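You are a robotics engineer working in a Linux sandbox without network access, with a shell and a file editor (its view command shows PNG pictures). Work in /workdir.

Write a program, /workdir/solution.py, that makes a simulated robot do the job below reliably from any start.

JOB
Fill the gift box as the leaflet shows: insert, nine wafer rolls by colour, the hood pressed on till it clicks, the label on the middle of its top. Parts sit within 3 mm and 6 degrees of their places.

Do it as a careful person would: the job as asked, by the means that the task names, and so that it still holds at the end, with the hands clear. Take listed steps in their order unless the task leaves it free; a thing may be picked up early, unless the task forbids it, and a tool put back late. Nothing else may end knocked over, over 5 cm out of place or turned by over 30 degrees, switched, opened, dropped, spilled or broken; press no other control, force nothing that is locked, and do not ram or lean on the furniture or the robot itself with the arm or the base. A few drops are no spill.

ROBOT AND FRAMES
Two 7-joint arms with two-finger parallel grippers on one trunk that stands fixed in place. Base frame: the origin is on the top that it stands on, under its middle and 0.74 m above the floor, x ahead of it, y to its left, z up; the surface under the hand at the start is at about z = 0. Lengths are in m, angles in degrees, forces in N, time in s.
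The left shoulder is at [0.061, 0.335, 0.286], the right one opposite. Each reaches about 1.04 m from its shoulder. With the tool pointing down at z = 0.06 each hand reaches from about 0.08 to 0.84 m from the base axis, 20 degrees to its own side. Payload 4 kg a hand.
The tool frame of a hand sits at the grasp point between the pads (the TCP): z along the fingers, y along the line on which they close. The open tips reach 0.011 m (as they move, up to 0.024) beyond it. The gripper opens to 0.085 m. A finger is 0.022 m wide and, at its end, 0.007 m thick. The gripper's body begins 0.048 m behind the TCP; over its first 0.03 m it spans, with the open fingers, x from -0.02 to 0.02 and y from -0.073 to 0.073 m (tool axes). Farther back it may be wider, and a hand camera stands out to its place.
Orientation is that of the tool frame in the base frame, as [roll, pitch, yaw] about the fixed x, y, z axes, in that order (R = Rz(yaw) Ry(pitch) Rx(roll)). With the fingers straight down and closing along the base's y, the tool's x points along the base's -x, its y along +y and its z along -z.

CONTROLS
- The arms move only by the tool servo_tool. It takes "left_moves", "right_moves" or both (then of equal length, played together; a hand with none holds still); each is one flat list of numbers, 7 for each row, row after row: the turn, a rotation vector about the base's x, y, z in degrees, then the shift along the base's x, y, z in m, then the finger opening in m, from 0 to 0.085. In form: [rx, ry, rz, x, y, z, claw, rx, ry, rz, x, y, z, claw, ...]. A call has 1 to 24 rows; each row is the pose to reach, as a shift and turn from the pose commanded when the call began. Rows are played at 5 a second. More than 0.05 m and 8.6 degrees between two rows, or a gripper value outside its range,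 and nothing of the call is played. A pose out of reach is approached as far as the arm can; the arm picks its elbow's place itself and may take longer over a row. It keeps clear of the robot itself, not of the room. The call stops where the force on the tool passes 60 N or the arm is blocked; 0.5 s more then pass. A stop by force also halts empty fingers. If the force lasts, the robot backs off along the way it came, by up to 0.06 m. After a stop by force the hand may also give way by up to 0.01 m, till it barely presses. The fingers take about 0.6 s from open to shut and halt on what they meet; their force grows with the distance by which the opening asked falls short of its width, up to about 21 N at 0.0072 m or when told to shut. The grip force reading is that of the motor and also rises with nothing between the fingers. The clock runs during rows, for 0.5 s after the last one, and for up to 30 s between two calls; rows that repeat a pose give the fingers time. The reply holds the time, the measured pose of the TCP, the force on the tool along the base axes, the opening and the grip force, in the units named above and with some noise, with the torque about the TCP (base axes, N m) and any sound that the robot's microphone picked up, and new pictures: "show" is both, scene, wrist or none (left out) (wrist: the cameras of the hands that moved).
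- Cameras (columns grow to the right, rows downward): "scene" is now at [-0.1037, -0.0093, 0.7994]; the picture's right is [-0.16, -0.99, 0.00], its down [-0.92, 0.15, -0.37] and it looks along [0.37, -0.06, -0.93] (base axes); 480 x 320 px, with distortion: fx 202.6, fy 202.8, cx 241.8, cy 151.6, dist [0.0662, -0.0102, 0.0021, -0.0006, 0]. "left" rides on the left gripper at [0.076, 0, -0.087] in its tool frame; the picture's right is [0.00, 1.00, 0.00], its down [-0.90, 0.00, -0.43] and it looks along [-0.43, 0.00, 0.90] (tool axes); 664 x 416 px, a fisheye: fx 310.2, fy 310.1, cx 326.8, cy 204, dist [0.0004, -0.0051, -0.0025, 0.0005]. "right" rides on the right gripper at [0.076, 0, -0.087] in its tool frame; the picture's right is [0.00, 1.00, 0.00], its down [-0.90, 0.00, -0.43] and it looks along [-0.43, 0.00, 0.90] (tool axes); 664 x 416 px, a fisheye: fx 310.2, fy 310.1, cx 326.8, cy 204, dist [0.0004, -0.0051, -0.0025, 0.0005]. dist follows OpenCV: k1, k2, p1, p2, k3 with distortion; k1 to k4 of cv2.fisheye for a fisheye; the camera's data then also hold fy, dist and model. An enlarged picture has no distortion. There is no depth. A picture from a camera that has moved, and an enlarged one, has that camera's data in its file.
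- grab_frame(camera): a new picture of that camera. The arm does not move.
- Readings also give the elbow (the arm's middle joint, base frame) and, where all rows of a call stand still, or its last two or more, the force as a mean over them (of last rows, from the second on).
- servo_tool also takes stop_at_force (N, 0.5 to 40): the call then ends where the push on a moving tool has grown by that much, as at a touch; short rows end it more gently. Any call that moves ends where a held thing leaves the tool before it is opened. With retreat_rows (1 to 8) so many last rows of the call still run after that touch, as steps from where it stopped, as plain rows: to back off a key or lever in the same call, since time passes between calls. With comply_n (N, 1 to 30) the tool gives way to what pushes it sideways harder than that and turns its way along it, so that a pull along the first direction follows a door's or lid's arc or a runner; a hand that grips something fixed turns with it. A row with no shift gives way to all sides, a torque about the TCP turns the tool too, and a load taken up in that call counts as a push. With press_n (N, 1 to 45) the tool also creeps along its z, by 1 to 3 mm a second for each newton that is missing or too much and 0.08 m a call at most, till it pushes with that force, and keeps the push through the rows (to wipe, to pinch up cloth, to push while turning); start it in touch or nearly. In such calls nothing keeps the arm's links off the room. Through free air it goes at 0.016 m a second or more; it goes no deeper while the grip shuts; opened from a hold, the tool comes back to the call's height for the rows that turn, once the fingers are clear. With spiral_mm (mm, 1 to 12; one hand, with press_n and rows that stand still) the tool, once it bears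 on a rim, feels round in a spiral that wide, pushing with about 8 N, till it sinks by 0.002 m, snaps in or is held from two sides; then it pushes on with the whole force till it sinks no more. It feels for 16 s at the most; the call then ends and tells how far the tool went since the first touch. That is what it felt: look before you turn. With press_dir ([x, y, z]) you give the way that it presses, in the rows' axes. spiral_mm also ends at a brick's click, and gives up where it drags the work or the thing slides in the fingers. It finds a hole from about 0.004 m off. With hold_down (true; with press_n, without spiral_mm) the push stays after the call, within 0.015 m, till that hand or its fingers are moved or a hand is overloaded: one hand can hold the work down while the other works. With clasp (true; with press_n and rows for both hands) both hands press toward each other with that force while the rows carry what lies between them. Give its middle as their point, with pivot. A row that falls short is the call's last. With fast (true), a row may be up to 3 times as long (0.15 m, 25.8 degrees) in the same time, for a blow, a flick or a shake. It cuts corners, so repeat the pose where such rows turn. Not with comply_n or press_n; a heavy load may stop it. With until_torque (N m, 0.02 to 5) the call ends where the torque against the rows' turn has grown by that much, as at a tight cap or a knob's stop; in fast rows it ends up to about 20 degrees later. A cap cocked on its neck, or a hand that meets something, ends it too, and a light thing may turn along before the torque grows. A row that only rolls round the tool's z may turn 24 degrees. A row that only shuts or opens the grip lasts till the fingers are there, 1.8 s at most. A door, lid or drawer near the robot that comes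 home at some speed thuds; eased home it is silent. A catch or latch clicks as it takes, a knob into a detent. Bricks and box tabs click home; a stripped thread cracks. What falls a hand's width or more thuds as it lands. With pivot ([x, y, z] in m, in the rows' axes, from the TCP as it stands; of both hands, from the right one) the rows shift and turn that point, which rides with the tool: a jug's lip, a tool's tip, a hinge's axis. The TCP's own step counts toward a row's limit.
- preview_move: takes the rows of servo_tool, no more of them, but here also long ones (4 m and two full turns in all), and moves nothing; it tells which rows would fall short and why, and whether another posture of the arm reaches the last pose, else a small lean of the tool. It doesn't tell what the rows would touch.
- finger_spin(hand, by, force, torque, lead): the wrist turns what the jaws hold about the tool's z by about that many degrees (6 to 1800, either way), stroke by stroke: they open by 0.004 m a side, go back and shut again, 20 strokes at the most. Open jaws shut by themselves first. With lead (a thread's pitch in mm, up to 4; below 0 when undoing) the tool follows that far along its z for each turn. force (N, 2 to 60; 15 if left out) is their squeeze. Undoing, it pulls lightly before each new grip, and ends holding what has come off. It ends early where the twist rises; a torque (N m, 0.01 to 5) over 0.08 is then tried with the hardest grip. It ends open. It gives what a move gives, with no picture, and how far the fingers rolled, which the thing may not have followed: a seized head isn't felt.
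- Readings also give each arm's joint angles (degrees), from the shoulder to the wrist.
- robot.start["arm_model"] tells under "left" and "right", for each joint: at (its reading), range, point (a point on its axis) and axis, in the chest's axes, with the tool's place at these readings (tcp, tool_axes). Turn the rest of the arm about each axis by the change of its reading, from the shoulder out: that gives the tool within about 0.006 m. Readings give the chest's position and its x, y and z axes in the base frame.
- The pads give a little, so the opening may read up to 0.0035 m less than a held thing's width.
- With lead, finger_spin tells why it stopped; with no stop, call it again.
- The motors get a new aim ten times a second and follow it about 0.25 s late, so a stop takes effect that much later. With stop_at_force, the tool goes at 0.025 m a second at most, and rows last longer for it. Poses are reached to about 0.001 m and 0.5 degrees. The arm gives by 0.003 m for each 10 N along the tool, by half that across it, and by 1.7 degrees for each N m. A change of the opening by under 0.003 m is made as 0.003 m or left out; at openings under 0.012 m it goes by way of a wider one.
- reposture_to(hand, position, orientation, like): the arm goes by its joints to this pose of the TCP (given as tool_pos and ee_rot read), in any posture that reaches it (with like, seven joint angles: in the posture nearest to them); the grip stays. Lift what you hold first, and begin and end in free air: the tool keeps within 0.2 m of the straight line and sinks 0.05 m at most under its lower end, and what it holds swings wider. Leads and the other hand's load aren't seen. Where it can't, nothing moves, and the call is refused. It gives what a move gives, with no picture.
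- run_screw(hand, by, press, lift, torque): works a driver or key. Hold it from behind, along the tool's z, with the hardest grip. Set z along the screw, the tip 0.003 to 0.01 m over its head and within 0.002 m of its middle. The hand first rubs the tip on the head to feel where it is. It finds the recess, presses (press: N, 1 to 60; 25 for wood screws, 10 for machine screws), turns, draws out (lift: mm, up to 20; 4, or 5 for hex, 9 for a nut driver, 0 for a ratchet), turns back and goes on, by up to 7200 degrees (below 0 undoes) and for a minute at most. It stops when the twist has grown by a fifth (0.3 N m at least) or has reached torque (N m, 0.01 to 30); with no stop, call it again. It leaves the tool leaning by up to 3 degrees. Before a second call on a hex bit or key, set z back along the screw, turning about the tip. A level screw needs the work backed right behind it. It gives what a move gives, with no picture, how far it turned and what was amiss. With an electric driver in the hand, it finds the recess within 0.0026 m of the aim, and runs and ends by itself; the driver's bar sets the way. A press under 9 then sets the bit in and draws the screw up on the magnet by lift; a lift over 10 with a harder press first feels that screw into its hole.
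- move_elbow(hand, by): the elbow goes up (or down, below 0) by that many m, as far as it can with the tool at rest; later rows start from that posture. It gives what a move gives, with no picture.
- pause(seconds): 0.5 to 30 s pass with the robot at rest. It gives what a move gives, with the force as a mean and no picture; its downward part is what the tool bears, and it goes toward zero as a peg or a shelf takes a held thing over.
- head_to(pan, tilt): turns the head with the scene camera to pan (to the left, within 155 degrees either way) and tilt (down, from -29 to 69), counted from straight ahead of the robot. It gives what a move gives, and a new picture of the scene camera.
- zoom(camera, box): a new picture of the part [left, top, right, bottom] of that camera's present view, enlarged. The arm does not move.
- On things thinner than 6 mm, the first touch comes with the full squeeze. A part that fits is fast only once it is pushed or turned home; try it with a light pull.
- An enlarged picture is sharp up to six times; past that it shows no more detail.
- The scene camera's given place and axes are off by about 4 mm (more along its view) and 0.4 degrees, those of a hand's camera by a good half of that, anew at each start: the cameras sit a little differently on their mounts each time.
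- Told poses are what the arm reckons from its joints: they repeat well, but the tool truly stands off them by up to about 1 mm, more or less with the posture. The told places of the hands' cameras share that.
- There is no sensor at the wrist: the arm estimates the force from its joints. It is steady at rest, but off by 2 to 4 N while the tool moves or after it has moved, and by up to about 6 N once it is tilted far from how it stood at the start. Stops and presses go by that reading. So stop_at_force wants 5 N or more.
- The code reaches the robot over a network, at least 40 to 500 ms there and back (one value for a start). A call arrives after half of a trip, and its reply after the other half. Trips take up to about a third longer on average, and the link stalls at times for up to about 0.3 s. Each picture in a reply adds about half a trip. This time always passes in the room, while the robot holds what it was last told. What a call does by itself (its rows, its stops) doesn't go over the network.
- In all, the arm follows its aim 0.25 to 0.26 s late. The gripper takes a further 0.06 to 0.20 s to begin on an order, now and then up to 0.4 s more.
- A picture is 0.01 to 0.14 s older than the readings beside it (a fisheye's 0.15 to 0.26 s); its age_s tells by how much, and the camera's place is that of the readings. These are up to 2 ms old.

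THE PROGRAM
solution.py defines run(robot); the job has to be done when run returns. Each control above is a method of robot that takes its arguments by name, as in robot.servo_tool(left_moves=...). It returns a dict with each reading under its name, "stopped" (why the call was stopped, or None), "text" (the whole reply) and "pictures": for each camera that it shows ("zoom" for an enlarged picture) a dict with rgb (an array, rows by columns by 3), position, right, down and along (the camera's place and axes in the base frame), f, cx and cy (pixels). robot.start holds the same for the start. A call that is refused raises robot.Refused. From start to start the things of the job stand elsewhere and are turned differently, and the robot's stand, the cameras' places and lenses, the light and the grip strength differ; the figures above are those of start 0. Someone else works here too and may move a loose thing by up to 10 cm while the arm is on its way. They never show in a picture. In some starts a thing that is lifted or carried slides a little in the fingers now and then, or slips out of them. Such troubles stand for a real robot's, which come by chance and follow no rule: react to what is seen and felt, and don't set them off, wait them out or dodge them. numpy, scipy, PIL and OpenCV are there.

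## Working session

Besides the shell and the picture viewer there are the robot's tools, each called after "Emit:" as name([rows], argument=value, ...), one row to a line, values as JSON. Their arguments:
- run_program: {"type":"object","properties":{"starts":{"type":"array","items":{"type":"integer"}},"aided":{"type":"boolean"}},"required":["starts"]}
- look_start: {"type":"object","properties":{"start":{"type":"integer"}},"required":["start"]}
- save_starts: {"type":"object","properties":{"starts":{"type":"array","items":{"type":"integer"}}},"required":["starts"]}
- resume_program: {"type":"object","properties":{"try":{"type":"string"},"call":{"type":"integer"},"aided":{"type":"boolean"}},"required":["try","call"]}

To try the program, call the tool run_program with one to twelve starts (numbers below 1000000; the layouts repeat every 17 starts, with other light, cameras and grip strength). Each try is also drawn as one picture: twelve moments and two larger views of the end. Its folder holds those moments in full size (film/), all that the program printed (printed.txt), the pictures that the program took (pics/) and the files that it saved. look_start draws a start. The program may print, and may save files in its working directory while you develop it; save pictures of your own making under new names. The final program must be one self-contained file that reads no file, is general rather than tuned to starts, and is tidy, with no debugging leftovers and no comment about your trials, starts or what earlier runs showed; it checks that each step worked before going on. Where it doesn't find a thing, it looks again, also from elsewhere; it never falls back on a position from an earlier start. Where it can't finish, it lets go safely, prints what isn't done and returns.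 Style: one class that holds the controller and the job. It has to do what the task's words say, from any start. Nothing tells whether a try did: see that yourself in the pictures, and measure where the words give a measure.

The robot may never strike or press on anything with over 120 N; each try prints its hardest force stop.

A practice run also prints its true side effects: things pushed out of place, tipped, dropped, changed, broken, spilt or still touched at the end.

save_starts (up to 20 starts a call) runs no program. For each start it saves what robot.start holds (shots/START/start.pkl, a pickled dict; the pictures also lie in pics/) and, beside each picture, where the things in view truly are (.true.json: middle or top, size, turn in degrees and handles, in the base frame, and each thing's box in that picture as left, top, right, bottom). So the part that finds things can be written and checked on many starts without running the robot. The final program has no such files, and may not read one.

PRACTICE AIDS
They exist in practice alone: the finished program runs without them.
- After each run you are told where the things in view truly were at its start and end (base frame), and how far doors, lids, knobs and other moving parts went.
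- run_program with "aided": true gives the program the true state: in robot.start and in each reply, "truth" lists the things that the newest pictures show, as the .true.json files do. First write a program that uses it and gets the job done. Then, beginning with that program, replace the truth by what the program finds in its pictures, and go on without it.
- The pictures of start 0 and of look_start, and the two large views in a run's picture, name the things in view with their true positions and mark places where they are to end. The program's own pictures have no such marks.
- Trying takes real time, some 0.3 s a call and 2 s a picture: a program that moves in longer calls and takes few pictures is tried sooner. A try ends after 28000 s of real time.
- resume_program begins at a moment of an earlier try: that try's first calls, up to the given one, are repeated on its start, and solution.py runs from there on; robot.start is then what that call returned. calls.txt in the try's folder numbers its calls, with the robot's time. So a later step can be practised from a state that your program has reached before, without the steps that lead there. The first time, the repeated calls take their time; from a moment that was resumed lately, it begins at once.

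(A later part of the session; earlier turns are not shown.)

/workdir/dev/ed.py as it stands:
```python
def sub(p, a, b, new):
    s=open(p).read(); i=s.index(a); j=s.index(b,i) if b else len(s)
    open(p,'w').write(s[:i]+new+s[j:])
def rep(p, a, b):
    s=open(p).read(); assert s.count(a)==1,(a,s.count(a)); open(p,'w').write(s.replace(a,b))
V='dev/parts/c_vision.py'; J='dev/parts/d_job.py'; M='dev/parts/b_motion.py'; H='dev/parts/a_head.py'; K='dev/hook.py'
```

```bash
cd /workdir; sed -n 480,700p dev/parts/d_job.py
```

```text
            raise RuntimeError(f'no {colour} roll is left in the rack')
        top = frame(carry(self.at['rack'], (*SLOTS[slot], ROLL_TOP)))
        holes = [index for index in FILLING[colour] if index not in self.filled]
        for hand, lean in product(('right', 'left'), (0, 8, -8, 14, 20, 25, 30)):
            cost = abs(lean) + 60 * (hand == 'left')
            if cost > best[0]:
                continue
            rival = self.parked(OTHER[hand])
            hold = self.pinch(frame((0.005 * np.tan(np.radians(lean)), 0, -0.014 + 0.0001 * abs(lean))), 0, lean, 0)
            picks = [(self.effort(hand, top @ frame(yaw=yaw) @ hold, 0.03, ('stock',), rival), yaw)
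                     for yaw in range(0, 360, 15)]
            for index, turn in product(holes, (90, -90)):
                inward = turn * HOLES[index][1] > 0
                goal = self.hole(index) @ frame((0, 0, 0.058), turn)
                total = cost + self.effort(hand, goal @ hold, 0.02, ('filling',), rival) + inward * (6 + abs(lean))
                if total < best[0]:
                    wrist = self.posture(hand, goal @ hold, 0.02, ('filling',), rival)[1][6]
                    for effort, yaw in picks:
                        if total + effort < best[0]:
                            swing = min(abs(q[6] - wrist) for q in self.inverse(hand, top @ frame(yaw=yaw) @ hold))
                            if total + effort + 0.02 * swing < best[0]:
                                best = (total + effort + 0.02 * swing, (hand, slot, yaw, hold, index, turn))
        if best[1] is None:
            raise RuntimeError(f'no hand can bring a {colour} roll to its hole')
        return best[1]

    def see_roll_top(self, hand, colour, place, reach):
        """The pose of the top of a standing roll near a place."""
        shot = self.look(hand, place + np.array(list(product((-0.03, 0.03), (-0.03, 0.03), (0,)))))
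        top, score = self.search([shot], colour, frame(place), reach, [0])
        ahead = self.tool(hand)[:3, 0] * (1, 1, 0)
        guesses = [shifted(top, by * ahead) for by in (0, -0.002, 0.002, -0.0035)]
        top, share = self.best_fit(shot, 'roll top', guesses, (0.003, 0.003, 0, 0, 0, 0), 0.0015)
        if score + share < 0.8 or self.colour_under(shot, top[:3, 3]) != colour:
            raise RuntimeError(f'the {colour} roll does not stand where it should')
        return top

    def roll_slide(self, hand):
        """How far the held roll has slid up in the fingers, as it does when it can't follow the hand."""
        top, slides = frame(self.held_pose(hand)[:3, 3]), np.arange(-20, 12.1, 0.5) * 0.001
        shot = self.look(hand, carry(top, self.balls(self.held[hand].name)[:4, :3]))
        return slides[self.scan(shot, 'roll top', np.array([raised(top, slide) for slide in slides])).argmax()]

    def fetch_roll(self, hand, colour, slot, yaw, hold):
        """Draw a roll out of the rack, with the lightest grip that holds it."""
        top = frame(carry(self.at['rack'], (*SLOTS[slot], ROLL_TOP)), yaw)
        self.park(OTHER[hand])
        self.go(hand, raised(top @ hold, 0.04), 0.03)
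        for claw in ROLL_GRIPS:
            top = self.see_roll_top(hand, colour, top[:3, 3], 0.014) @ frame(yaw=yaw)
            self.glide(hand, raised(top @ hold, 0.025), top @ hold, step=0.01)
            self.grip(hand, claw)
            self.take(hand, colour, top)
            self.move(hand, raised(top @ hold, 0.016), step=0.008)
            if self.roll_slide(hand) > -0.008:
                self.stock[slot] = None
                return self.glide(hand, raised(top @ hold, 0.035), step=0.01, rest=0)
            self.release(hand, 0.03)
            self.glide(hand, raised(top @ hold, 0.04), step=0.01)
        alike = [turn for turn in range(0, 360, 15) if abs(turn % 180 - 90) > 30]
        self.shunned += [(hand, top @ frame(yaw=turn) @ hold) for turn in alike]
        raise RuntimeError(f'the {colour} roll does not come out of the rack')

    def place_roll(self, colour):
        """Bring one roll from the rack into a hole for its colour, and see that it stands there."""
        if not any(self.held.values()):
            hand, slot, yaw, hold, index, turn = self.plan_roll(colour)
            self.errand = hand, index, turn
            self.fetch_roll(hand, colour, slot, yaw, hold)
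        hand, index, turn = self.errand
        self.sink_roll(hand, index, turn)
        self.release(hand, 0.021)
        for _ in range(2):
            self.glide(hand, raised(self.tool(hand), 0.045), step=0.015)
            with suppress(RuntimeError):
                self.see_roll_top(hand, colour, raised(self.hole(index), ROLL_SHOWS)[:3, 3], 0.005)
                return self.filled.add(index)
        raise RuntimeError(f'the {colour} roll does not stand in its hole')

    def see_roll(self, hand, index):
        """Measure the held roll and the box in one picture. Returns whether the box has stayed."""
        colour, pose = self.held[hand].name, self.held_pose(hand)
        shot = self.look(hand, np.r_[carry(self.hole(index), list(product((-0.05, 0.05), (-0.03, 0.03), (0,)))),
                                     carry(pose, list(product((-0.012, 0.012), (0,), (0.005,))))])
        if not self.fit_held(hand, shot):
            raise RuntimeError('the roll is not in the hand as it should be')
        self.hide(shot, moved(self.held_pose(hand), self.balls(colour)))
        return self.measure_box(hand, shot)

    def sink_roll(self, hand, index, turn):
        """Bring the held roll into its hole.

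        A picture tells well on which line of sight the roll's foot lies but not how far along it, so the
        foot passes the hole's mouth along that line.
        """
        def foot_at(height, slant=False):
            upright = self.tool_for(hand, self.hole(index) @ frame((0, 0, ROLL_LENGTH), turn))
            sight = self.hole(index)[:3, 3] - (upright @ self.mount[hand] @ self.trim[hand])[:3, 3]
            return shifted(upright, height * sight / sight[2]) if slant else raised(upright, height)

        for _ in range(4):
            self.go(hand, self.aloft(hand, foot_at(0), self.claw[hand]))
            if not self.see_roll(hand, index):
                continue
            self.glide(hand, foot_at(0.075), foot_at(0.015), step=0.02)
            if not self.see_roll(hand, index):
                continue
            self.glide(hand, foot_at(0.005, True), step=0.006)
            stopped = self.move(hand, foot_at(-0.002, True), foot_at(-0.008), step=0.0015, stop_at_force=6)
            if not stopped and abs(self.roll_slide(hand)) < 0.004:
                self.move(hand, foot_at(ROLL_SHOWS - ROLL_LENGTH + 0.004), step=0.003, stop_at_force=6)
                return
        raise RuntimeError('the roll does not go into its hole')

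    def place_rolls(self, colour):
        if not any(self.held.values()):
            self.view_from_above('right', 'rack', 0.19)
            self.measure('right', 'rack')
        while set(FILLING[colour]) - self.filled:
            self.place_roll(colour)

    # ------------------------------------------------------------------ label

    def label_hold(self, flip):
        """The tool's pose that pinches the label's edge, in the label's frame, whose x runs along the fingers."""
        return self.pinch(frame((-0.011, 0, 0), pitch=-90), flip, 0, 0)

    def label_bent(self, block):
        """The pose of the label on this block, with its overhang bent up to the angle at which it is laid."""
        fold = frame((-LABEL_FOLD, 0, 0.0005), pitch=LABEL_TILT)
        return block @ frame(LABEL_ON_BLOCK, 90) @ fold @ frame((LABEL_FOLD, 0, 0))

    def drawn_back(self, pose, by):
        """The tool's pose moved level, against the way that the fingers point."""
        way = pose[:3, 2] * (1, 1, 0)
        return shifted(pose, -by * way / norm(way))

    def label_goal(self, heading, tilt):
        """The held label's pose, with x along the fingers, from which it is laid.

        Its far edge rests a little beyond its place, since pinning that edge bends the label and draws it back.
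        """
        return self.hood_top(heading) @ frame((-0.0039, 0, 0.0112), pitch=tilt) @ frame((LABEL_FOLD, 0, 0))

    def over_label(self, pose):
        """The tool's pose above a label that it has let go at this pose, clear of an edge that stays up."""
        return raised(self.drawn_back(pose, 0.006), 0.02)

    def laying_cost(self, hand, pose):
        """The cost of holding the label at this pose of the tool, and of drawing the fingers out from there."""
        rival = self.parked(OTHER[hand])
        return max(self.effort(hand, self.drawn_back(pose, by), 0.006, ('hood', 'filling'), rival, 0.05)
                   for by in (0, 0.04))

    def plan_laying(self, hand, inside):
        """Choose the heading and tilt at which the hand lays the label, and the other hand's pose that pins it."""
        presser, touch, options, best = OTHER[hand], ('hood', 'filling'), [], (400, None)
        for heading, tilt in product(range(0, 360, 15), (LABEL_TILT, LABEL_TILT + 10)):
            pose = self.label_goal(heading, tilt) @ inv(inside)
            askew = abs(heading % 180 - 90)
            cost = self.laying_cost(hand, pose) + 2 * (tilt - LABEL_TILT) + 0.2 * askew + 12 * (askew > 0)
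            options.append((cost, heading, tilt, pose))
        for cost, heading, tilt, pose in sorted(options, key=lambda option: option[0]):
            if cost < best[0]:
                balls = self.arm_balls(hand, self.posture(hand, pose, 0.006, touch, self.parked(presser))[1], 0.006)
                rival = np.r_[balls, moved(self.over_label(pose) @ inv(pose), balls[len(self.load[hand]):])]
                for turn in (0, 15, -15, 30, -30, 45, -45, 60, -60, 90, -90, 180):
                    total = cost + 0.2 * abs(turn)
                    if total < best[0]:
                        pin = self.pinch(frame((0.02, 0, 0)), 180 + turn, 0, 0)
                        total += self.effort(presser, self.hood_top(heading) @ pin, 0, touch, rival)
                        best = cheapest((best, (total, (heading, tilt, pin))))
        return best

    def slide_way(self, start, end):
        """Poses that slide a held block just above the table from start to end, and turn it at the end."""
        return [raised(pose, 0.004) for pose in (start, frame(end[:3, 3], yaw_of(start)), end)]

    def slide_cost(self, hand, hold, spot):
        """The cost of the tightest place on the block's way to a spot."""
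        way = self.slide_way(self.at['block'], spot)
        things = [box for name, box in self.obstacles().items() if name not in ('table', 'block')]
        poses = [blend(a, b, share) for a, b in zip(way, way[1:]) for share in (0.2, 0.4, 0.6, 0.8, 1)]
        room = [min(clearance(moved(pose, self.balls('block')), *box) for box in things) for pose in way[:1] + poses]
        if min(room) < min(0.003, room[0] - 0.0002):
            return np.inf
        rival = self.parked(OTHER[hand])
        costs, joints = zip(*[self.posture(hand, pose @ hold, SIZE['block'][0], ('block',), rival) for pose in poses])
        return max(costs) if max(costs) < 400 and abs(np.diff(joints, axis=0)).max() < 60 else np.inf

    def peeling_cost(self, hand, flip, spot, rival):
        """The cost of pinching the label beside the other arm, and how far to draw it back before lifting it."""
        bent = self.label_bent(spot)
        grasp, label = bent @ self.label_hold(flip), moved(bent, self.balls('label'))
        for back in (0.07, 0.095, 0.12):
            shift = self.drawn_back(grasp, back) @ inv(grasp)
            swept = np.concatenate([moved(raised(shift, up), label) for up in np.arange(0.02, 0.13, 0.02)])
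            if between(swept, rival) > 0.01:
                way = [raised(self.drawn_back(grasp, by), up) for by, up in product((0, back), (0, 0.02))]
                way += [self.aloft(hand, way[2], 0.016), grasp @ frame(yaw=18), grasp @ frame(yaw=-18)]
                return max(self.posture(hand, pose, 0.016, ('block',), rival)[0] for pose in way), back
        return np.inf, None

    def plan_peeling(self):
        """Choose the hand that holds the block, its hold, the spot where it offers the label, and the pinch."""
        home, width, best = self.at['block'], SIZE['block'][0], (400, None)
        spots = sorted(((300 * np.hypot(x, y) + 0.15 * abs(turn), frame(home[:3, 3] + (x, y, 0), yaw_of(home) + turn))
                        for x, y, turn in product((0, -0.03, -0.06), np.arange(-5, 6) * 0.03, range(-120, 121, 20))),
                       key=lambda spot: spot[0])
        for holder in HANDS:
            hand, holds = OTHER[holder], []
            for yaw, lean, back in product((-90, 90), (0, 10, -10, 20, -20), (-0.014, -0.004, 0.006)):
                hold = self.pinch(frame((0, back, 0.02)), yaw, lean, width)
                effort = self.effort(holder, home @ hold, OPEN, ('block',), self.parked(hand))
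                holds.append((abs(lean) + 600 * (back + 0.014) + effort, hold))
            holds.sort(key=lambda hold: hold[0])
            for flip in (90, -90):
                laying = self.plan_laying(hand, inv(self.label_hold(flip)))[0]
                for moving, spot in spots:
                    cost, grasp = laying + moving, self.label_bent(spot) @ self.label_hold(flip)
                    if cost + holds[0][0] > best[0] or cost + holds[0][0] + self.effort(
```

```bash
cd /workdir; head -3 runs/087_start2034/calls.txt | cut -c1-300; wc -l runs/087_start2034/calls.txt; ls runs/087_start2034/pics | head -20
```

```text
1 1.6 s servo_tool
2 2.5 s move_elbow
3 3.7 s servo_tool
425 runs/087_start2034/calls.txt
000_left.json
000_left.png
000_right.json
000_right.png
000_scene.json
000_scene.png
012_scene.json
012_scene.png
013_zoom.json
013_zoom.png
014_zoom.json
014_zoom.png
015_zoom.json
015_zoom.png
016_zoom.json
016_zoom.png
017_zoom.json
017_zoom.png
018_zoom.json
018_zoom.png
```

```bash
cd /workdir; sed -n 150,330p runs/087_start2034/calls.txt | awk '{printf "%s:%s:%s ", $1,$2,substr($4,1,5)} END{print ""}'; ls runs/087_start2034/pics | grep png | tr '\n' ' '
```

```text
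150:279.1:servo 151:280.6:servo 152:280.7:zoom 153:282.1:servo 154:289.4:repos 155:290.6:servo 156:290.7:zoom 157:292.3:servo 158:294.1:repos 159:295.3:servo 160:295.4:zoom 161:297.5:servo 162:299.3:servo 163:300.9:servo 164:300.9:zoom 165:302.0:servo 166:303.4:servo 167:305.6:repos 168:306.8:servo 169:306.8:zoom 170:309.0:servo 171:309.1:zoom 172:310.7:servo 173:313.9:servo 174:313.9:zoom 175:316.2:servo 176:318.0:servo 177:319.6:servo 178:319.7:zoom 179:321.1:servo 180:323.5:repos 181:324.6:servo 182:324.7:zoom 183:326.9:servo 184:328.8:servo 185:330.4:servo 186:330.5:zoom 187:331.7:servo 188:333.1:servo 189:335.8:repos 190:336.9:servo 191:337.0:zoom 192:339.2:servo 193:339.3:zoom 194:340.9:servo 195:344.1:servo 196:344.2:zoom 197:346.4:servo 198:348.2:servo 199:349.8:servo 200:349.9:zoom 201:351.4:servo 202:353.7:repos 203:354.9:servo 204:355.0:zoom 205:356.6:servo 206:364.9:repos 207:366.1:servo 208:366.1:zoom 209:368.3:servo 210:369.9:servo 211:371.3:servo 212:371.4:zoom 213:373.3:servo 214:374.9:servo 215:374.9:zoom 216:377.1:servo 217:379.1:servo 218:380.7:servo 219:380.8:zoom 220:382.9:servo 221:384.4:servo 222:385.2:servo 223:393.3:repos 224:394.5:servo 225:395.6:head_ 226:395.7:zoom 227:395.9:zoom 228:396.1:zoom 229:396.3:zoom 230:398.8:zoom 231:399.7:zoom 232:400.3:zoom 233:401.6:servo 234:404.0:repos 235:405.2:servo 236:405.3:zoom 237:407.0:servo 238:409.1:repos 239:410.3:servo 240:410.4:zoom 241:412.6:servo 242:414.5:servo 243:416.1:servo 244:416.2:zoom 245:417.3:servo 246:418.7:servo 247:422.2:repos 248:423.4:servo 249:423.4:zoom 250:425.6:servo 251:425.7:zoom 252:427.3:servo 253:430.5:servo 254:430.6:zoom 255:432.8:servo 256:434.6:servo 257:436.2:servo 258:436.3:zoom 259:437.6:servo 260:446.8:repos 261:448.0:servo 262:448.1:zoom 263:450.3:servo 264:452.1:servo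 265:453.7:servo 266:453.8:zoom 267:454.8:servo 268:456.2:servo 269:458.9:repos 270:460.1:servo 271:460.1:zoom 272:462.3:servo 273:462.4:zoom 274:464.0:servo 275:467.2:servo 276:467.2:zoom 277:469.5:servo 278:471.3:servo 279:472.9:servo 280:473.0:zoom 281:474.3:servo 282:477.4:repos 283:478.6:servo 284:478.7:zoom 285:480.9:servo 286:482.9:servo 287:484.5:servo 288:484.6:zoom 289:485.6:servo 290:487.0:servo 291:489.5:repos 292:490.7:servo 293:490.8:zoom 294:493.0:servo 295:493.1:zoom 296:494.6:servo 297:497.8:servo 298:497.9:zoom 299:500.2:servo 300:501.9:servo 301:503.5:servo 302:503.6:zoom 303:512.5:repos 304:513.7:servo 305:519.6:repos 306:520.8:servo 307:520.8:zoom 308:522.2:servo 309:522.2:zoom 310:523.6:servo 311:526.2:servo 312:527.9:servo 313:529.1:servo 314:530.7:servo 315:537.4:repos 316:538.6:servo 317:538.7:zoom 318:541.4:servo 319:545.8:servo 320:545.9:zoom 321:547.7:servo 322:552.9:servo 323:554.9:servo 324:556.4:servo 325:557.8:servo 326:559.0:repos 327:560.2:servo 328:560.3:zoom 329:562.8:servo 330:565.4:servo 
000_left.png 000_right.png 000_scene.png 012_scene.png 013_zoom.png 014_zoom.png 015_zoom.png 016_zoom.png 017_zoom.png 018_zoom.png 019_zoom.png 020_zoom.png 021_zoom.png 025_zoom.png 029_zoom.png 033_zoom.png 040_zoom.png 044_zoom.png 048_zoom.png 052_zoom.png 053_zoom.png 055_zoom.png 065_zoom.png 071_zoom.png 076_zoom.png 079_zoom.png 084_zoom.png 089_zoom.png 094_zoom.png 096_zoom.png 100_zoom.png 105_zoom.png 110_zoom.png 114_zoom.png 120_zoom.png 122_zoom.png 125_zoom.png 130_zoom.png 135_zoom.png 139_zoom.png 145_zoom.png 147_zoom.png 150_zoom.png 155_zoom.png 159_zoom.png 164_zoom.png 169_zoom.png 171_zoom.png 175_zoom.png 179_zoom.png 184_zoom.png 188_zoom.png 192_zoom.png 198_zoom.png 200_zoom.png 203_zoom.png 207_zoom.png 212_zoom.png 216_zoom.png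 221_zoom.png 223_zoom.png 227_zoom.png 231_zoom.png 235_zoom.png 240_zoom.png 244_zoom.png 247_zoom.png 251_zoom.png 258_scene.png 259_zoom.png 260_zoom.png 261_zoom.png 262_zoom.png 263_zoom.png 264_zoom.png 265_zoom.png 269_zoom.png 273_zoom.png 277_zoom.png 283_zoom.png 285_zoom.png 288_zoom.png 292_zoom.png 297_zoom.png 301_zoom.png 306_zoom.png 308_zoom.png 311_zoom.png 316_zoom.png 320_zoom.png 324_zoom.png 329_zoom.png 331_zoom.png 335_zoom.png 339_zoom.png 344_zoom.png 346_zoom.png 355_zoom.png 358_zoom.png 367_zoom.png 377_zoom.png 384_zoom.png 386_zoom.png 394_zoom.png 421_zoom.png 424_zoom.png 438_zoom.png 445_zoom.png 465_zoom.png 467_zoom.png 
```

View /workdir/runs/087_start2034/film.png

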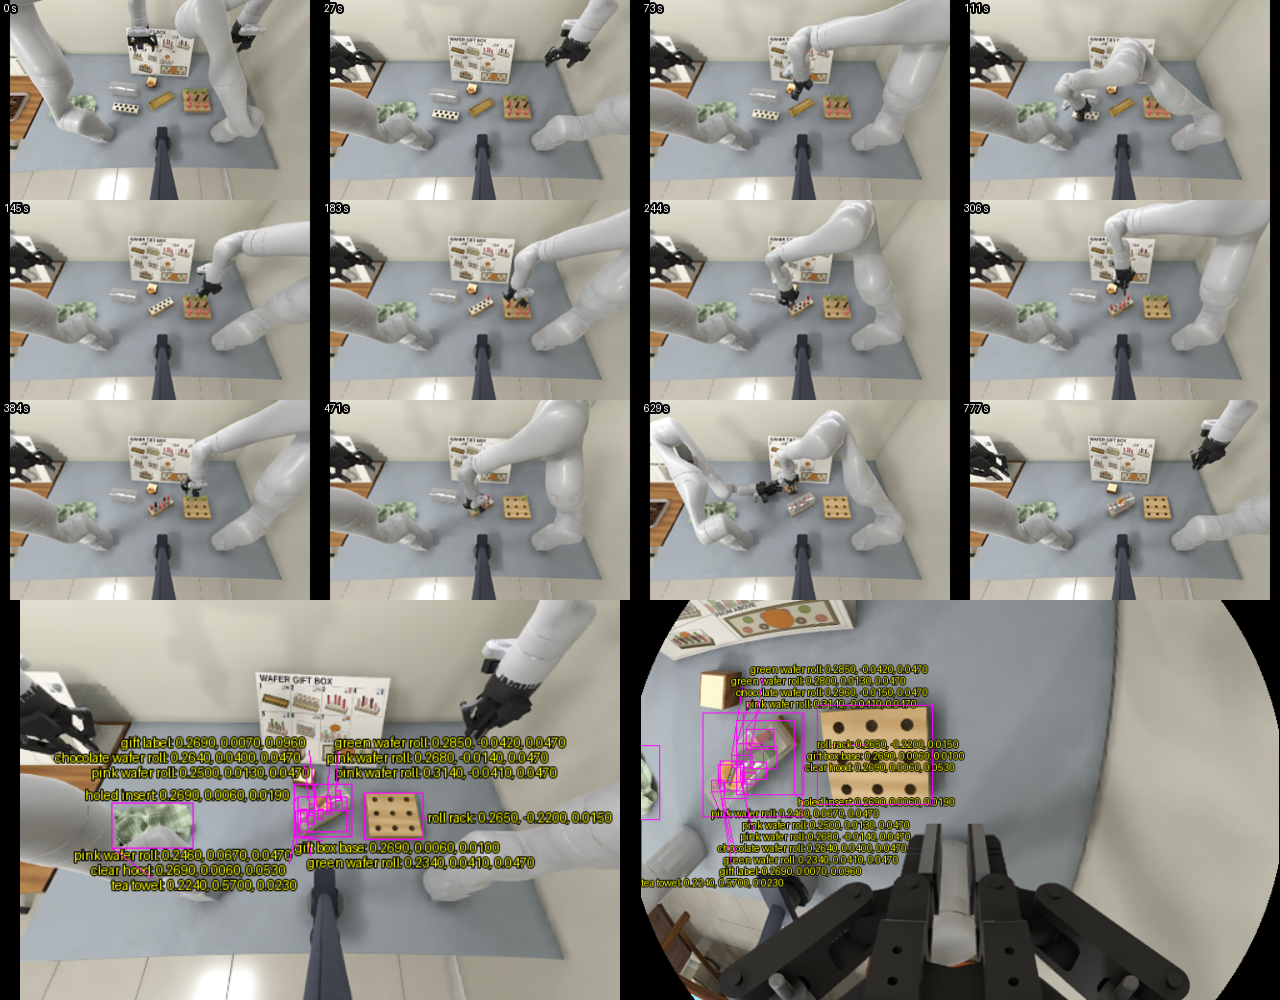

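```bash
cd /workdir; R=runs/087_start2034/pics; python dev/mont.py /tmp/m.png 4 0.62 $R/240_zoom.png $R/244_zoom.png $R/247_zoom.png $R/251_zoom.png $R/273_zoom.png $R/277_zoom.png $R/283_zoom.png $R/285_zoom.png; python -c "
from PIL import Image
print(Image.open('/tmp/m.png').size)"; grep -n "def grip" -A32 dev/parts/b_motion.py; grep -n "def release" -A22 dev/parts/*.py | cut -d- -f3-; grep -n "ROLL_" dev/parts/a_head.py
```

```text
(1644, 822)
215:    def grip(self, hand, claw):
216-        return self.move(hand, claw=claw, rest=5)
217-
218-    def rise(self, hand):
219-        high = self.aloft(hand, self.tool(hand), self.claw[hand])
220-        if apart(high, self.tool(hand))[0] > 0.004:
221-            self.glide(hand, high, step=0.025, rest=0)
222-
223-    def swing(self, hand, pose, joints, splits=2):
224-        """Go by the joints to a pose: in halves if the robot refuses the whole way, and at last by the servo."""
225-        angles = Rotation.from_matrix(pose[:3, :3]).as_euler('xyz', degrees=True)
226-        try:
227-            reply = self.call('reposture_to', hand=hand, position=pose[:3, 3].tolist(),
228-                              orientation=angles.tolist(), like=joints.tolist())
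229-        except self.robot.Refused:
230-            if not splits:
231-                way = np.linspace(self.joints(hand), joints, 6)[1:-1]
232-                return self.glide(hand, *[self.forward(hand, stage)[1] for stage in way], pose)
233-            halfway = (self.joints(hand) + joints) / 2
234-            self.swing(hand, self.forward(hand, halfway)[1], halfway, splits - 1)
235-            return self.swing(hand, pose, joints, splits - 1)
236-        self.aim[hand] = (self.tool(hand) if reply['stopped'] else pose)[:3, 3]
237-        if reply['stopped']:
238-            raise RuntimeError(f'the {hand} arm was stopped: {reply["stopped"]}')
239-
240-    def headroom(self, hand, route, least):
241-        """The least room on a way through these joint angles; what is near at its start may stay so."""
242-        room, grace = np.inf, np.maximum(0.02 - self.gaps(hand, route[0], self.claw[hand]), 0)
243-        for start, end in zip(route, route[1:]):
244-            for joints in np.linspace(start, end, int(abs(end - start).max() / 8) + 3)[1:]:
245-                balls = self.arm_balls(hand, joints, self.claw[hand])
246-                room = min(room, (self.gaps(hand, joints, self.claw[hand]) + grace).min(),
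247-                           (balls[:, 2] - balls[:, 3]).min() - CEILING + 0.01)
dev/parts/d_job.py:240:    def release(self, hand, claw):
        self.grip(hand, claw)
        self.held[hand], self.load[hand] = None, np.zeros((0, 4))

    def free_spot(self, hand):
        """A pose on the table, near where the held part first stood, with room for the fingers around it."""
        held, best = self.held[hand], (np.inf, None)
        home = self.homes[held.name]
        things = [box for name, box in self.obstacles().items() if name != 'table']
        for radius in (0, 0.02, 0.04, 0.06, 0.09):
            for offset, turn in product(arc((0, 0, 0), radius, 0, 330, 12 if radius else 1)[0], (0, 180)):
                spot = frame(home[:3, 3] * (1, 1, 0) + offset, yaw_of(home) + turn)
                gaps = np.array([clearance(moved(spot, self.balls(held.name)), *box) for box in things])
                cost = 400 * radius + 0.3 * turn + 2000 * (ramp(gaps, 0.05, 0) ** 2).sum()
                if cost < best[0]:
                    cost += self.effort(hand, self.tool_for(hand, spot), self.claw[hand], ('table',))
                    best = cheapest((best, (cost, spot)))
        return held.home if best[1] is None else best[1]

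    def put_down(self, hand):
        """Set the held thing down safely: a part on the table, a roll or the label where it came from."""
        held = self.held[hand]
        spot = self.free_spot(hand) if held.name in SEAT else held.home
27:ROLL_RADIUS, ROLL_BORE, ROLL_LENGTH, ROLL_TOP = 0.0072, 0.0041, 0.085, 0.090
45:ROLL_SHOWS = 0.0555                              # a seated roll stands so high above the insert
46:ROLL_GRIPS = (0.0144, 0.0142)                    # openings to try on a roll, which a harder grip dents
```

View /tmp/m.png

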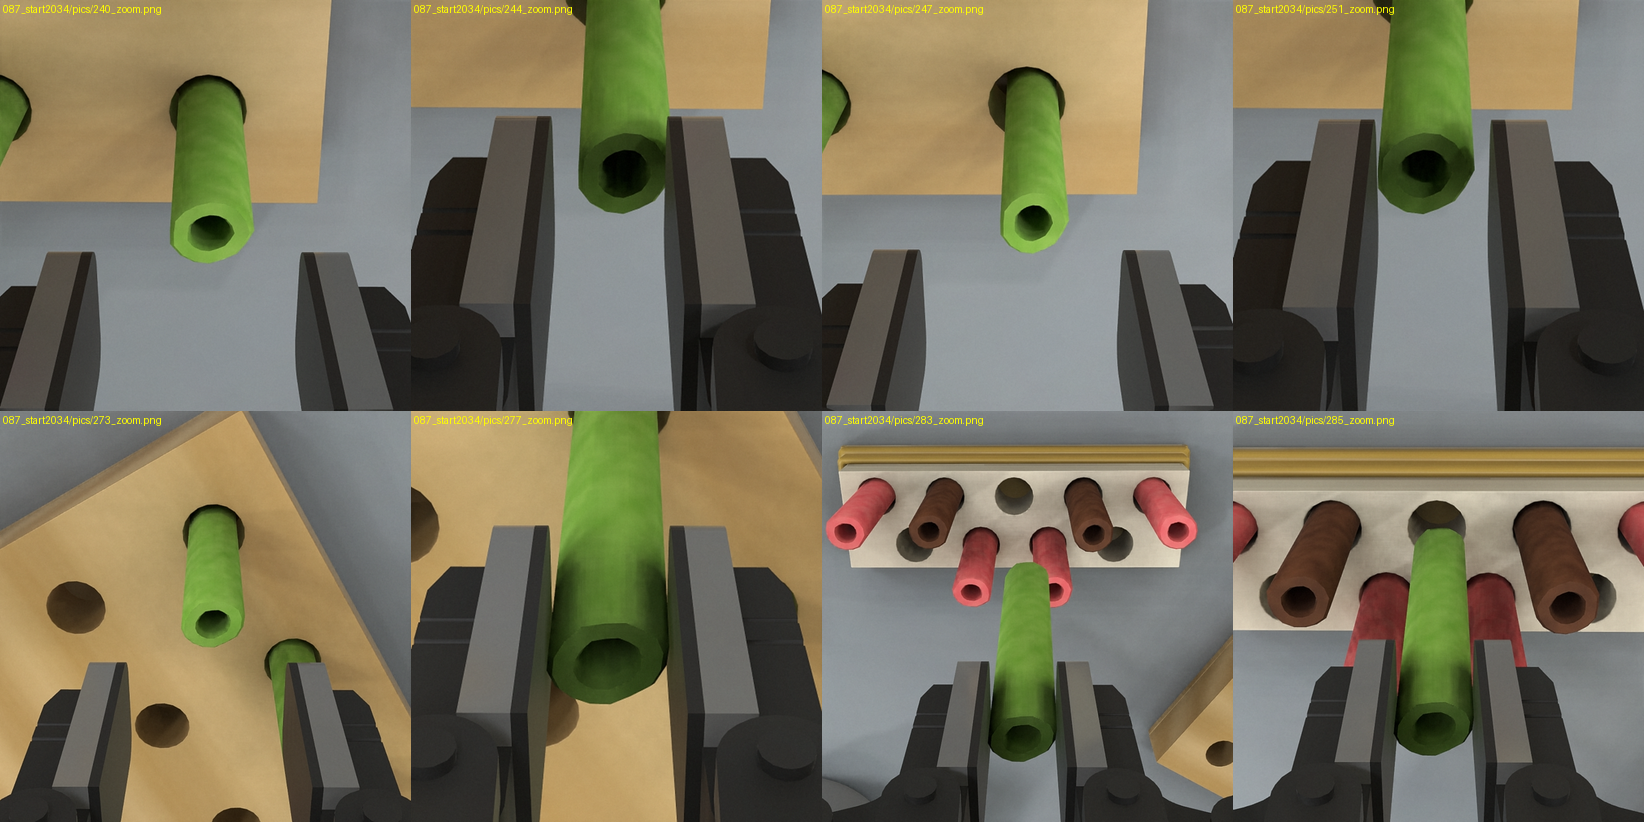

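```bash
cd /workdir; sed -n 150,222p dev/parts/b_motion.py; cat dev/build.py | head -60; ls dev/*.py | tr '\n' ' '; cat dev/gs.py
```

```text
            gaps = self.gaps(hand, joints, claw, touch, rival)
            cost = 40 * (ramp(gaps, 0.04, 0) ** 2).sum() + 1000 * (gaps < 0.002).sum() + 0.04 * abs(joints[4]) \
                + 0.5 * max(0, 25 - abs(joints[5])) + 0.5 * max(0, 45 - joints[3]) + 0.5 * max(0, joints[3] - 136) \
                + 0.3 * max(0, abs(joints[6]) - 160)
            if cost < best[0]:
                best = (cost, joints)
        return best

    def aloft(self, hand, pose, claw):
        """The pose, raised till hand and load pass over everything on the table."""
        balls = moved(pose, np.r_[self.load[hand], self.hand_balls(claw)])
        return raised(pose, max(0, CEILING + 0.025 - (balls[:, 2] - balls[:, 3]).min()))

    def effort(self, hand, pose, claw, touch=(), rival=None, rise=0.12):
        """The cost of working at a pose that is approached from straight above."""
        cost, joints = self.posture(hand, pose, claw, touch, rival)
        if joints is None:
            return np.inf
        above = [q for q in self.inverse(hand, raised(pose, rise)) if abs(q - joints).max() < 70]
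        failed = sum(side == hand and norm((pose - other)[:2, 3]) < 0.025 and apart(pose, other)[1] < 12
                     for side, other in self.shunned)
        return cost + 60 * failed + (0 if above else np.inf)

    # ------------------------------------------------------------------ moving

    def call(self, control, **arguments):
        reply = getattr(self.robot, control)(**arguments)
        self.reading.update(reply)
        self.clicked |= any(text.startswith('heard') and ('snap' in text or 'click' in text)
                            for text in reply['text'].splitlines())
        return reply

    def commanded(self, hand):
        """The pose from which the robot counts the next rows."""
        pose = self.tool(hand)
        pose[:3, 3] = self.aim[hand]
        return pose

    def move(self, hand, *poses, claw=None, step=0.035, rest=2, **options):
        """Take the tool through poses in straight lines. Returns why it stopped short, or None."""
        self.claw[hand] = self.claw[hand] if claw is None else claw
        path = [self.commanded(hand)]
        for pose in poses:
            distance, angle = apart(path[-1], pose)
            count = int(max(distance / step, angle / 7)) + 1
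            path += [blend(path[-1], pose, (i + 1) / count) for i in range(count)]
        path += [path[-1]] * rest
        for first in range(0, len(path) - 1, 24):
            start, rows = path[first], []
            for pose in path[first + 1:first + 25]:
                rows += [*Rotation.from_matrix(pose[:3, :3] @ start[:3, :3].T).as_rotvec(degrees=True),
                         *(pose[:3, 3] - start[:3, 3]), self.claw[hand]]
            reply = self.call('servo_tool', **{hand + '_moves': [float(v) for v in rows]}, **options)
            if reply['stopped']:
                break
        astray = reply['stopped'] or 'press_n' in options or apart(path[-1], self.tool(hand))[0] > 0.0012
        self.aim[hand] = (self.tool(hand) if astray else path[-1])[:3, 3]
        return reply['stopped']

    def glide(self, hand, *poses, **options):
        """A move through free air, which has to arrive."""
        stopped = self.move(hand, *poses, **options)
        if stopped or (poses and apart(self.tool(hand), poses[-1])[0] > 0.006):
            raise RuntimeError(f'the {hand} hand did not get through: {stopped or "out of reach"}')

    def grip(self, hand, claw):
        return self.move(hand, claw=claw, rest=5)

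    def rise(self, hand):
        high = self.aloft(hand, self.tool(hand), self.claw[hand])
        if apart(high, self.tool(hand))[0] > 0.004:
            self.glide(hand, high, step=0.025, rest=0)

import sys, os
s=''.join(open('dev/parts/%s.py'%n).read() for n in ('a_head','b_motion','c_vision','d_job'))
open('dev/core.py','w').write(s)
if len(sys.argv)>1:
    s+=open('dev/hook.py').read()
    if os.environ.get('SKIP'): s=s.replace('SKIP = False','SKIP = True')
    if sys.argv[1]=='exp': s=s.replace('EXP = None','EXP = %r'%open(sys.argv[2]).read())
    if len(sys.argv)>3: s=s.replace('RESUME = None','RESUME = %r'%((sys.argv[2],open(sys.argv[3]).read() if sys.argv[3].endswith('.py') else sys.argv[3]),))
open('solution.py','w').write(s); compile(s,'solution.py','exec')
dev/b1.py dev/b2.py dev/b3.py dev/b5.py dev/b6.py dev/base.py dev/build.py dev/clean_053.py dev/clean_078.py dev/clean_087.py dev/col.py dev/core.py dev/dry.py dev/dry2.py dev/e1.py dev/e10.py dev/e11.py dev/e12.py dev/e13.py dev/e14.py dev/e15.py dev/e16.py dev/e17.py dev/e18.py dev/e2.py dev/e20.py dev/e3.py dev/e4.py dev/e5.py dev/e6.py dev/e7.py dev/e8.py dev/e9.py dev/ed.py dev/f1.py dev/g1.py dev/g2.py dev/g3.py dev/gs.py dev/h1.py dev/h2.py dev/hook.py dev/l1.py dev/l2.py dev/lb.py dev/light.py dev/light2.py dev/mont.py dev/off.py dev/p1.py dev/p2.py dev/p3.py dev/p4.py dev/p5.py dev/p6.py dev/p7.py dev/p8.py dev/p9.py dev/pl.py dev/r1.py dev/r2.py dev/r3.py dev/r4.py dev/rp.py dev/sim.py dev/t1.py dev/t2.py dev/t3.py dev/t4.py dev/t5.py dev/unused.py dev/v.py dev/vis.py dev/w.py import re,glob,sys,numpy as np
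for run in sorted(sum((glob.glob(a) for a in sys.argv[1:]),[])):
    L=open(run+'/log.txt').read().split('\n'); out=[]; cur=None
    for l in L:
        if l.startswith('> fetch_roll'): cur=[]; col=re.findall(r"'(\w+)'",l)[1][0]; on=True
        m=re.match(r'  #\d+ +\d+s (\w+) \w .* g ([\d.]+) ([\d.]+)',l)
        if m and cur is not None:
            gap,f=float(m[2]),float(m[3])
            if gap<17: cur.append((gap,f))
            elif cur:
                a=np.array(cur); out.append('%s%.1f:%.1f/%.1f/%.1f%s'%(col,a[0,0],a[0,1],a[:,1].mean(),a[:,1].min(),'' if len(a)>7 else '!')); cur=[]
        if l.startswith('> place_hood'): break
    print(run[5:].replace('_start',':'),' '.join(out))
```

```bash
cd /workdir; cat > dev/x1.py <<'E'
def run(robot):
    def say(tag, r):
        print(tag, 't %.1f gap %.2f F %.1f' % (r['time'], r['right_finger_gap']*1000, r['right_finger_force']), r['right_contact_force'], r['stopped'])
    say('start', robot.start)
    def grip(*claws):
        r = robot.servo_tool(right_moves=[v for c in claws for v in (0,0,0,0,0,0,c)])
        say(str(claws[-1]), r); return r
    r = grip(*[0.0144]*5)
    print(r['text'][:900])
    say('pause', robot.pause(seconds=1))
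E
cp dev/x1.py solution.py; sed -n 85,110p dev/e5.py | cut -c1-200; head -40 dev/e6.py | cut -c1-200
```

```text
hand='right'
def close(targets, rep=2):
    rows=[]
    for c in targets: rows += [0,0,0,0,0,0,c]*rep
    rows += [0,0,0,0,0,0,targets[-1]]*3
    r=g.call('servo_tool', right_moves=rows); g.claw[hand]=targets[-1]
    return '%.1f/%.1f%s' % (r['right_finger_gap']*1000, r['right_finger_force'], '!' if r['stopped'] else '')
globals().update(locals())
g.park('left')
for slot, mode in ((1,'step'),(2,'fast'),(4,'step'),(5,'fast'),(7,'one'),(8,'one')):
    colour=g.stock[slot]; hold=g.pinch(frame((0.0007,0,-0.0132)),0,8,0)
    top=frame(carry(g.at['rack'],(*SLOTS[slot],ROLL_TOP)),225)
    g.go(hand, raised(top@hold,.04), .03)
    top=g.see_roll_top(hand,colour,top[:3,3],.014)@frame(yaw=225)
    g.glide(hand, raised(top@hold,.025), top@hold, step=.01)
    out=[]
    for c in (.0135,.0135,.013,.013,.0125,.0125,.012,.012,.011,.011,.010,.009,.008,.0135):
        close([.03 if mode=='fast' else .0225],2)
        out.append('%.1f:'%(c*1000)+close([c] if mode=='fast' else [c+.0031,c] if mode=='one' else [c+.0062,c+.0031,c], 3))
    close([.03])
    log('GRIP',slot,mode,' '.join(out))
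    g.glide(hand, raised(top@hold,.04))
g.grip(hand,0); log('GRIP G',g.reading['right_finger_force'])
```

Emit:
resume_program(try="087_start2034", call=209)

```text
start 2034: the program ran to its end; ended at 372 s after 2 calls; force stops 0; side effects: gift green broken; gift green is still touched; picture: runs/088_start2034/film.png
truly, at the start (base frame, m): gift box base middle [0.272, 0.004, 0.01], turned 122.0 degrees; holed insert middle [0.213, 0.228, 0.015], turned 81.0 degrees; pink wafer roll middle [0.215, -0.168, 0.048], turned -90.0 degrees; pink wafer roll middle [0.215, -0.22, 0.048], turned -90.0 degrees; pink wafer roll middle [0.215, -0.272, 0.048], turned -90.0 degrees; pink wafer roll middle [0.265, -0.168, 0.048], turned -90.0 degrees; chocolate wafer roll middle [0.265, -0.22, 0.048], turned -90.0 degrees; chocolate wafer roll middle [0.265, -0.272, 0.048], turned -90.0 degrees; green wafer roll middle [0.315, -0.168, 0.048], turned -90.0 degrees; green wafer roll middle [0.315, -0.22, 0.048], turned -90.0 degrees; green wafer roll middle [0.315, -0.272, 0.048], turned -90.0 degrees; gift label middle [0.381, 0.076, 0.046], turned -105.0 degrees; clear hood middle [0.338, 0.246, 0.043], turned -98.0 degrees; leaflet middle [0.573, 0.01, 0.133], turned -94.0 degrees; label block middle [0.406, 0.069, 0.023], turned -105.0 degrees; roll rack middle [0.265, -0.22, 0.015], turned -90.0 degrees
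truly, at the end (base frame, m): gift box base middle [0.27, 0.007, 0.01], turned 122.0 degrees; holed insert middle [0.271, 0.007, 0.019], turned 122.0 degrees; pink wafer roll middle [0.316, -0.041, 0.047], turned -102.0 degrees; pink wafer roll middle [0.247, 0.067, 0.047], turned -88.0 degrees; pink wafer roll middle [0.252, 0.014, 0.047], turned 92.0 degrees; pink wafer roll middle [0.269, -0.014, 0.047], turned -72.0 degrees; chocolate wafer roll middle [0.298, -0.014, 0.047], turned -57.0 degrees; chocolate wafer roll middle [0.265, 0.04, 0.047], turned -73.0 degrees; green wafer roll middle [0.315, -0.168, 0.048], turned -90.0 degrees; green wafer roll middle [0.315, -0.22, 0.048], turned -90.0 degrees; green wafer roll middle [0.315, -0.272, 0.048], turned -90.0 degrees; gift label middle [0.381, 0.076, 0.046], turned -105.0 degrees; clear hood middle [0.338, 0.246, 0.043], turned -98.0 degrees; roll rack middle [0.265, -0.22, 0.015], turned -90.0 degrees; label block middle [0.406, 0.069, 0.023], turned -105.0 degrees; leaflet middle [0.573, 0.01, 0.133], turned -94.0 degrees
start t 368.3 gap 30.50 F 0.0 [-0.7, -0.6, -2.3] None
0.0144 t 369.9 gap 14.40 F 0.1 [-0.8, -0.6, -2.2] stopped in row 5 (right hand): the held thing left the tool; the commanded pose is now the measured one
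time: 369.9
left_tool_pos: [0.2697, 0.5098, 0.3505]
left_ee_rot: [-179.9, 0.3, 39.9]
left_contact_force: [0.3, -1.7, 0.2]
left_mean force: [0.26, -1.73, 0.22]
left_ft_torque: [0.34, 0.07, 0.02]
left_finger_gap: 0.0852
left_finger_force: 0.1
left_joint angles: [-35.9, -4.7, 4.4, 102.9, 0.5, 82.0, 0.3]
left_elbow: [0.0299, 0.315, 0.705]
right_tool_pos: [0.3142, -0.169, 0.1003]
right_ee_rot: [180.0, 0.0, -179.8]
right_contact_force: [-0.8, -0.6, -2.2]
right_mean force: [-0.81, -0.73, -2.11]
right_ft_torque: [0.18, -0.26, 0.07]
right_finger_gap: 0.0144
right_finger_force: 0.1
right_joint angles: [32.1, 19.8, 0.0, 130.0, -0.1, 30.1, 148.2]
right_elbow: [0.184, -0.2591, 0.682]
right joints allow a turn about the tool's z of: [360.0, -110.0]
chest position: [0.0002, 0.0, 0.2858]
chest axes: [[1.0, 0.0, 0.0], [0.0, 1.0, 0.0], [0.0, 0.0, 1.0]]
head pan, tilt: [0.0, 60.0]
stopped in row 5 (right h
pause t 371.5 gap 14.40 F 0.0 [-0.8, -0.7, -2.2] None
```

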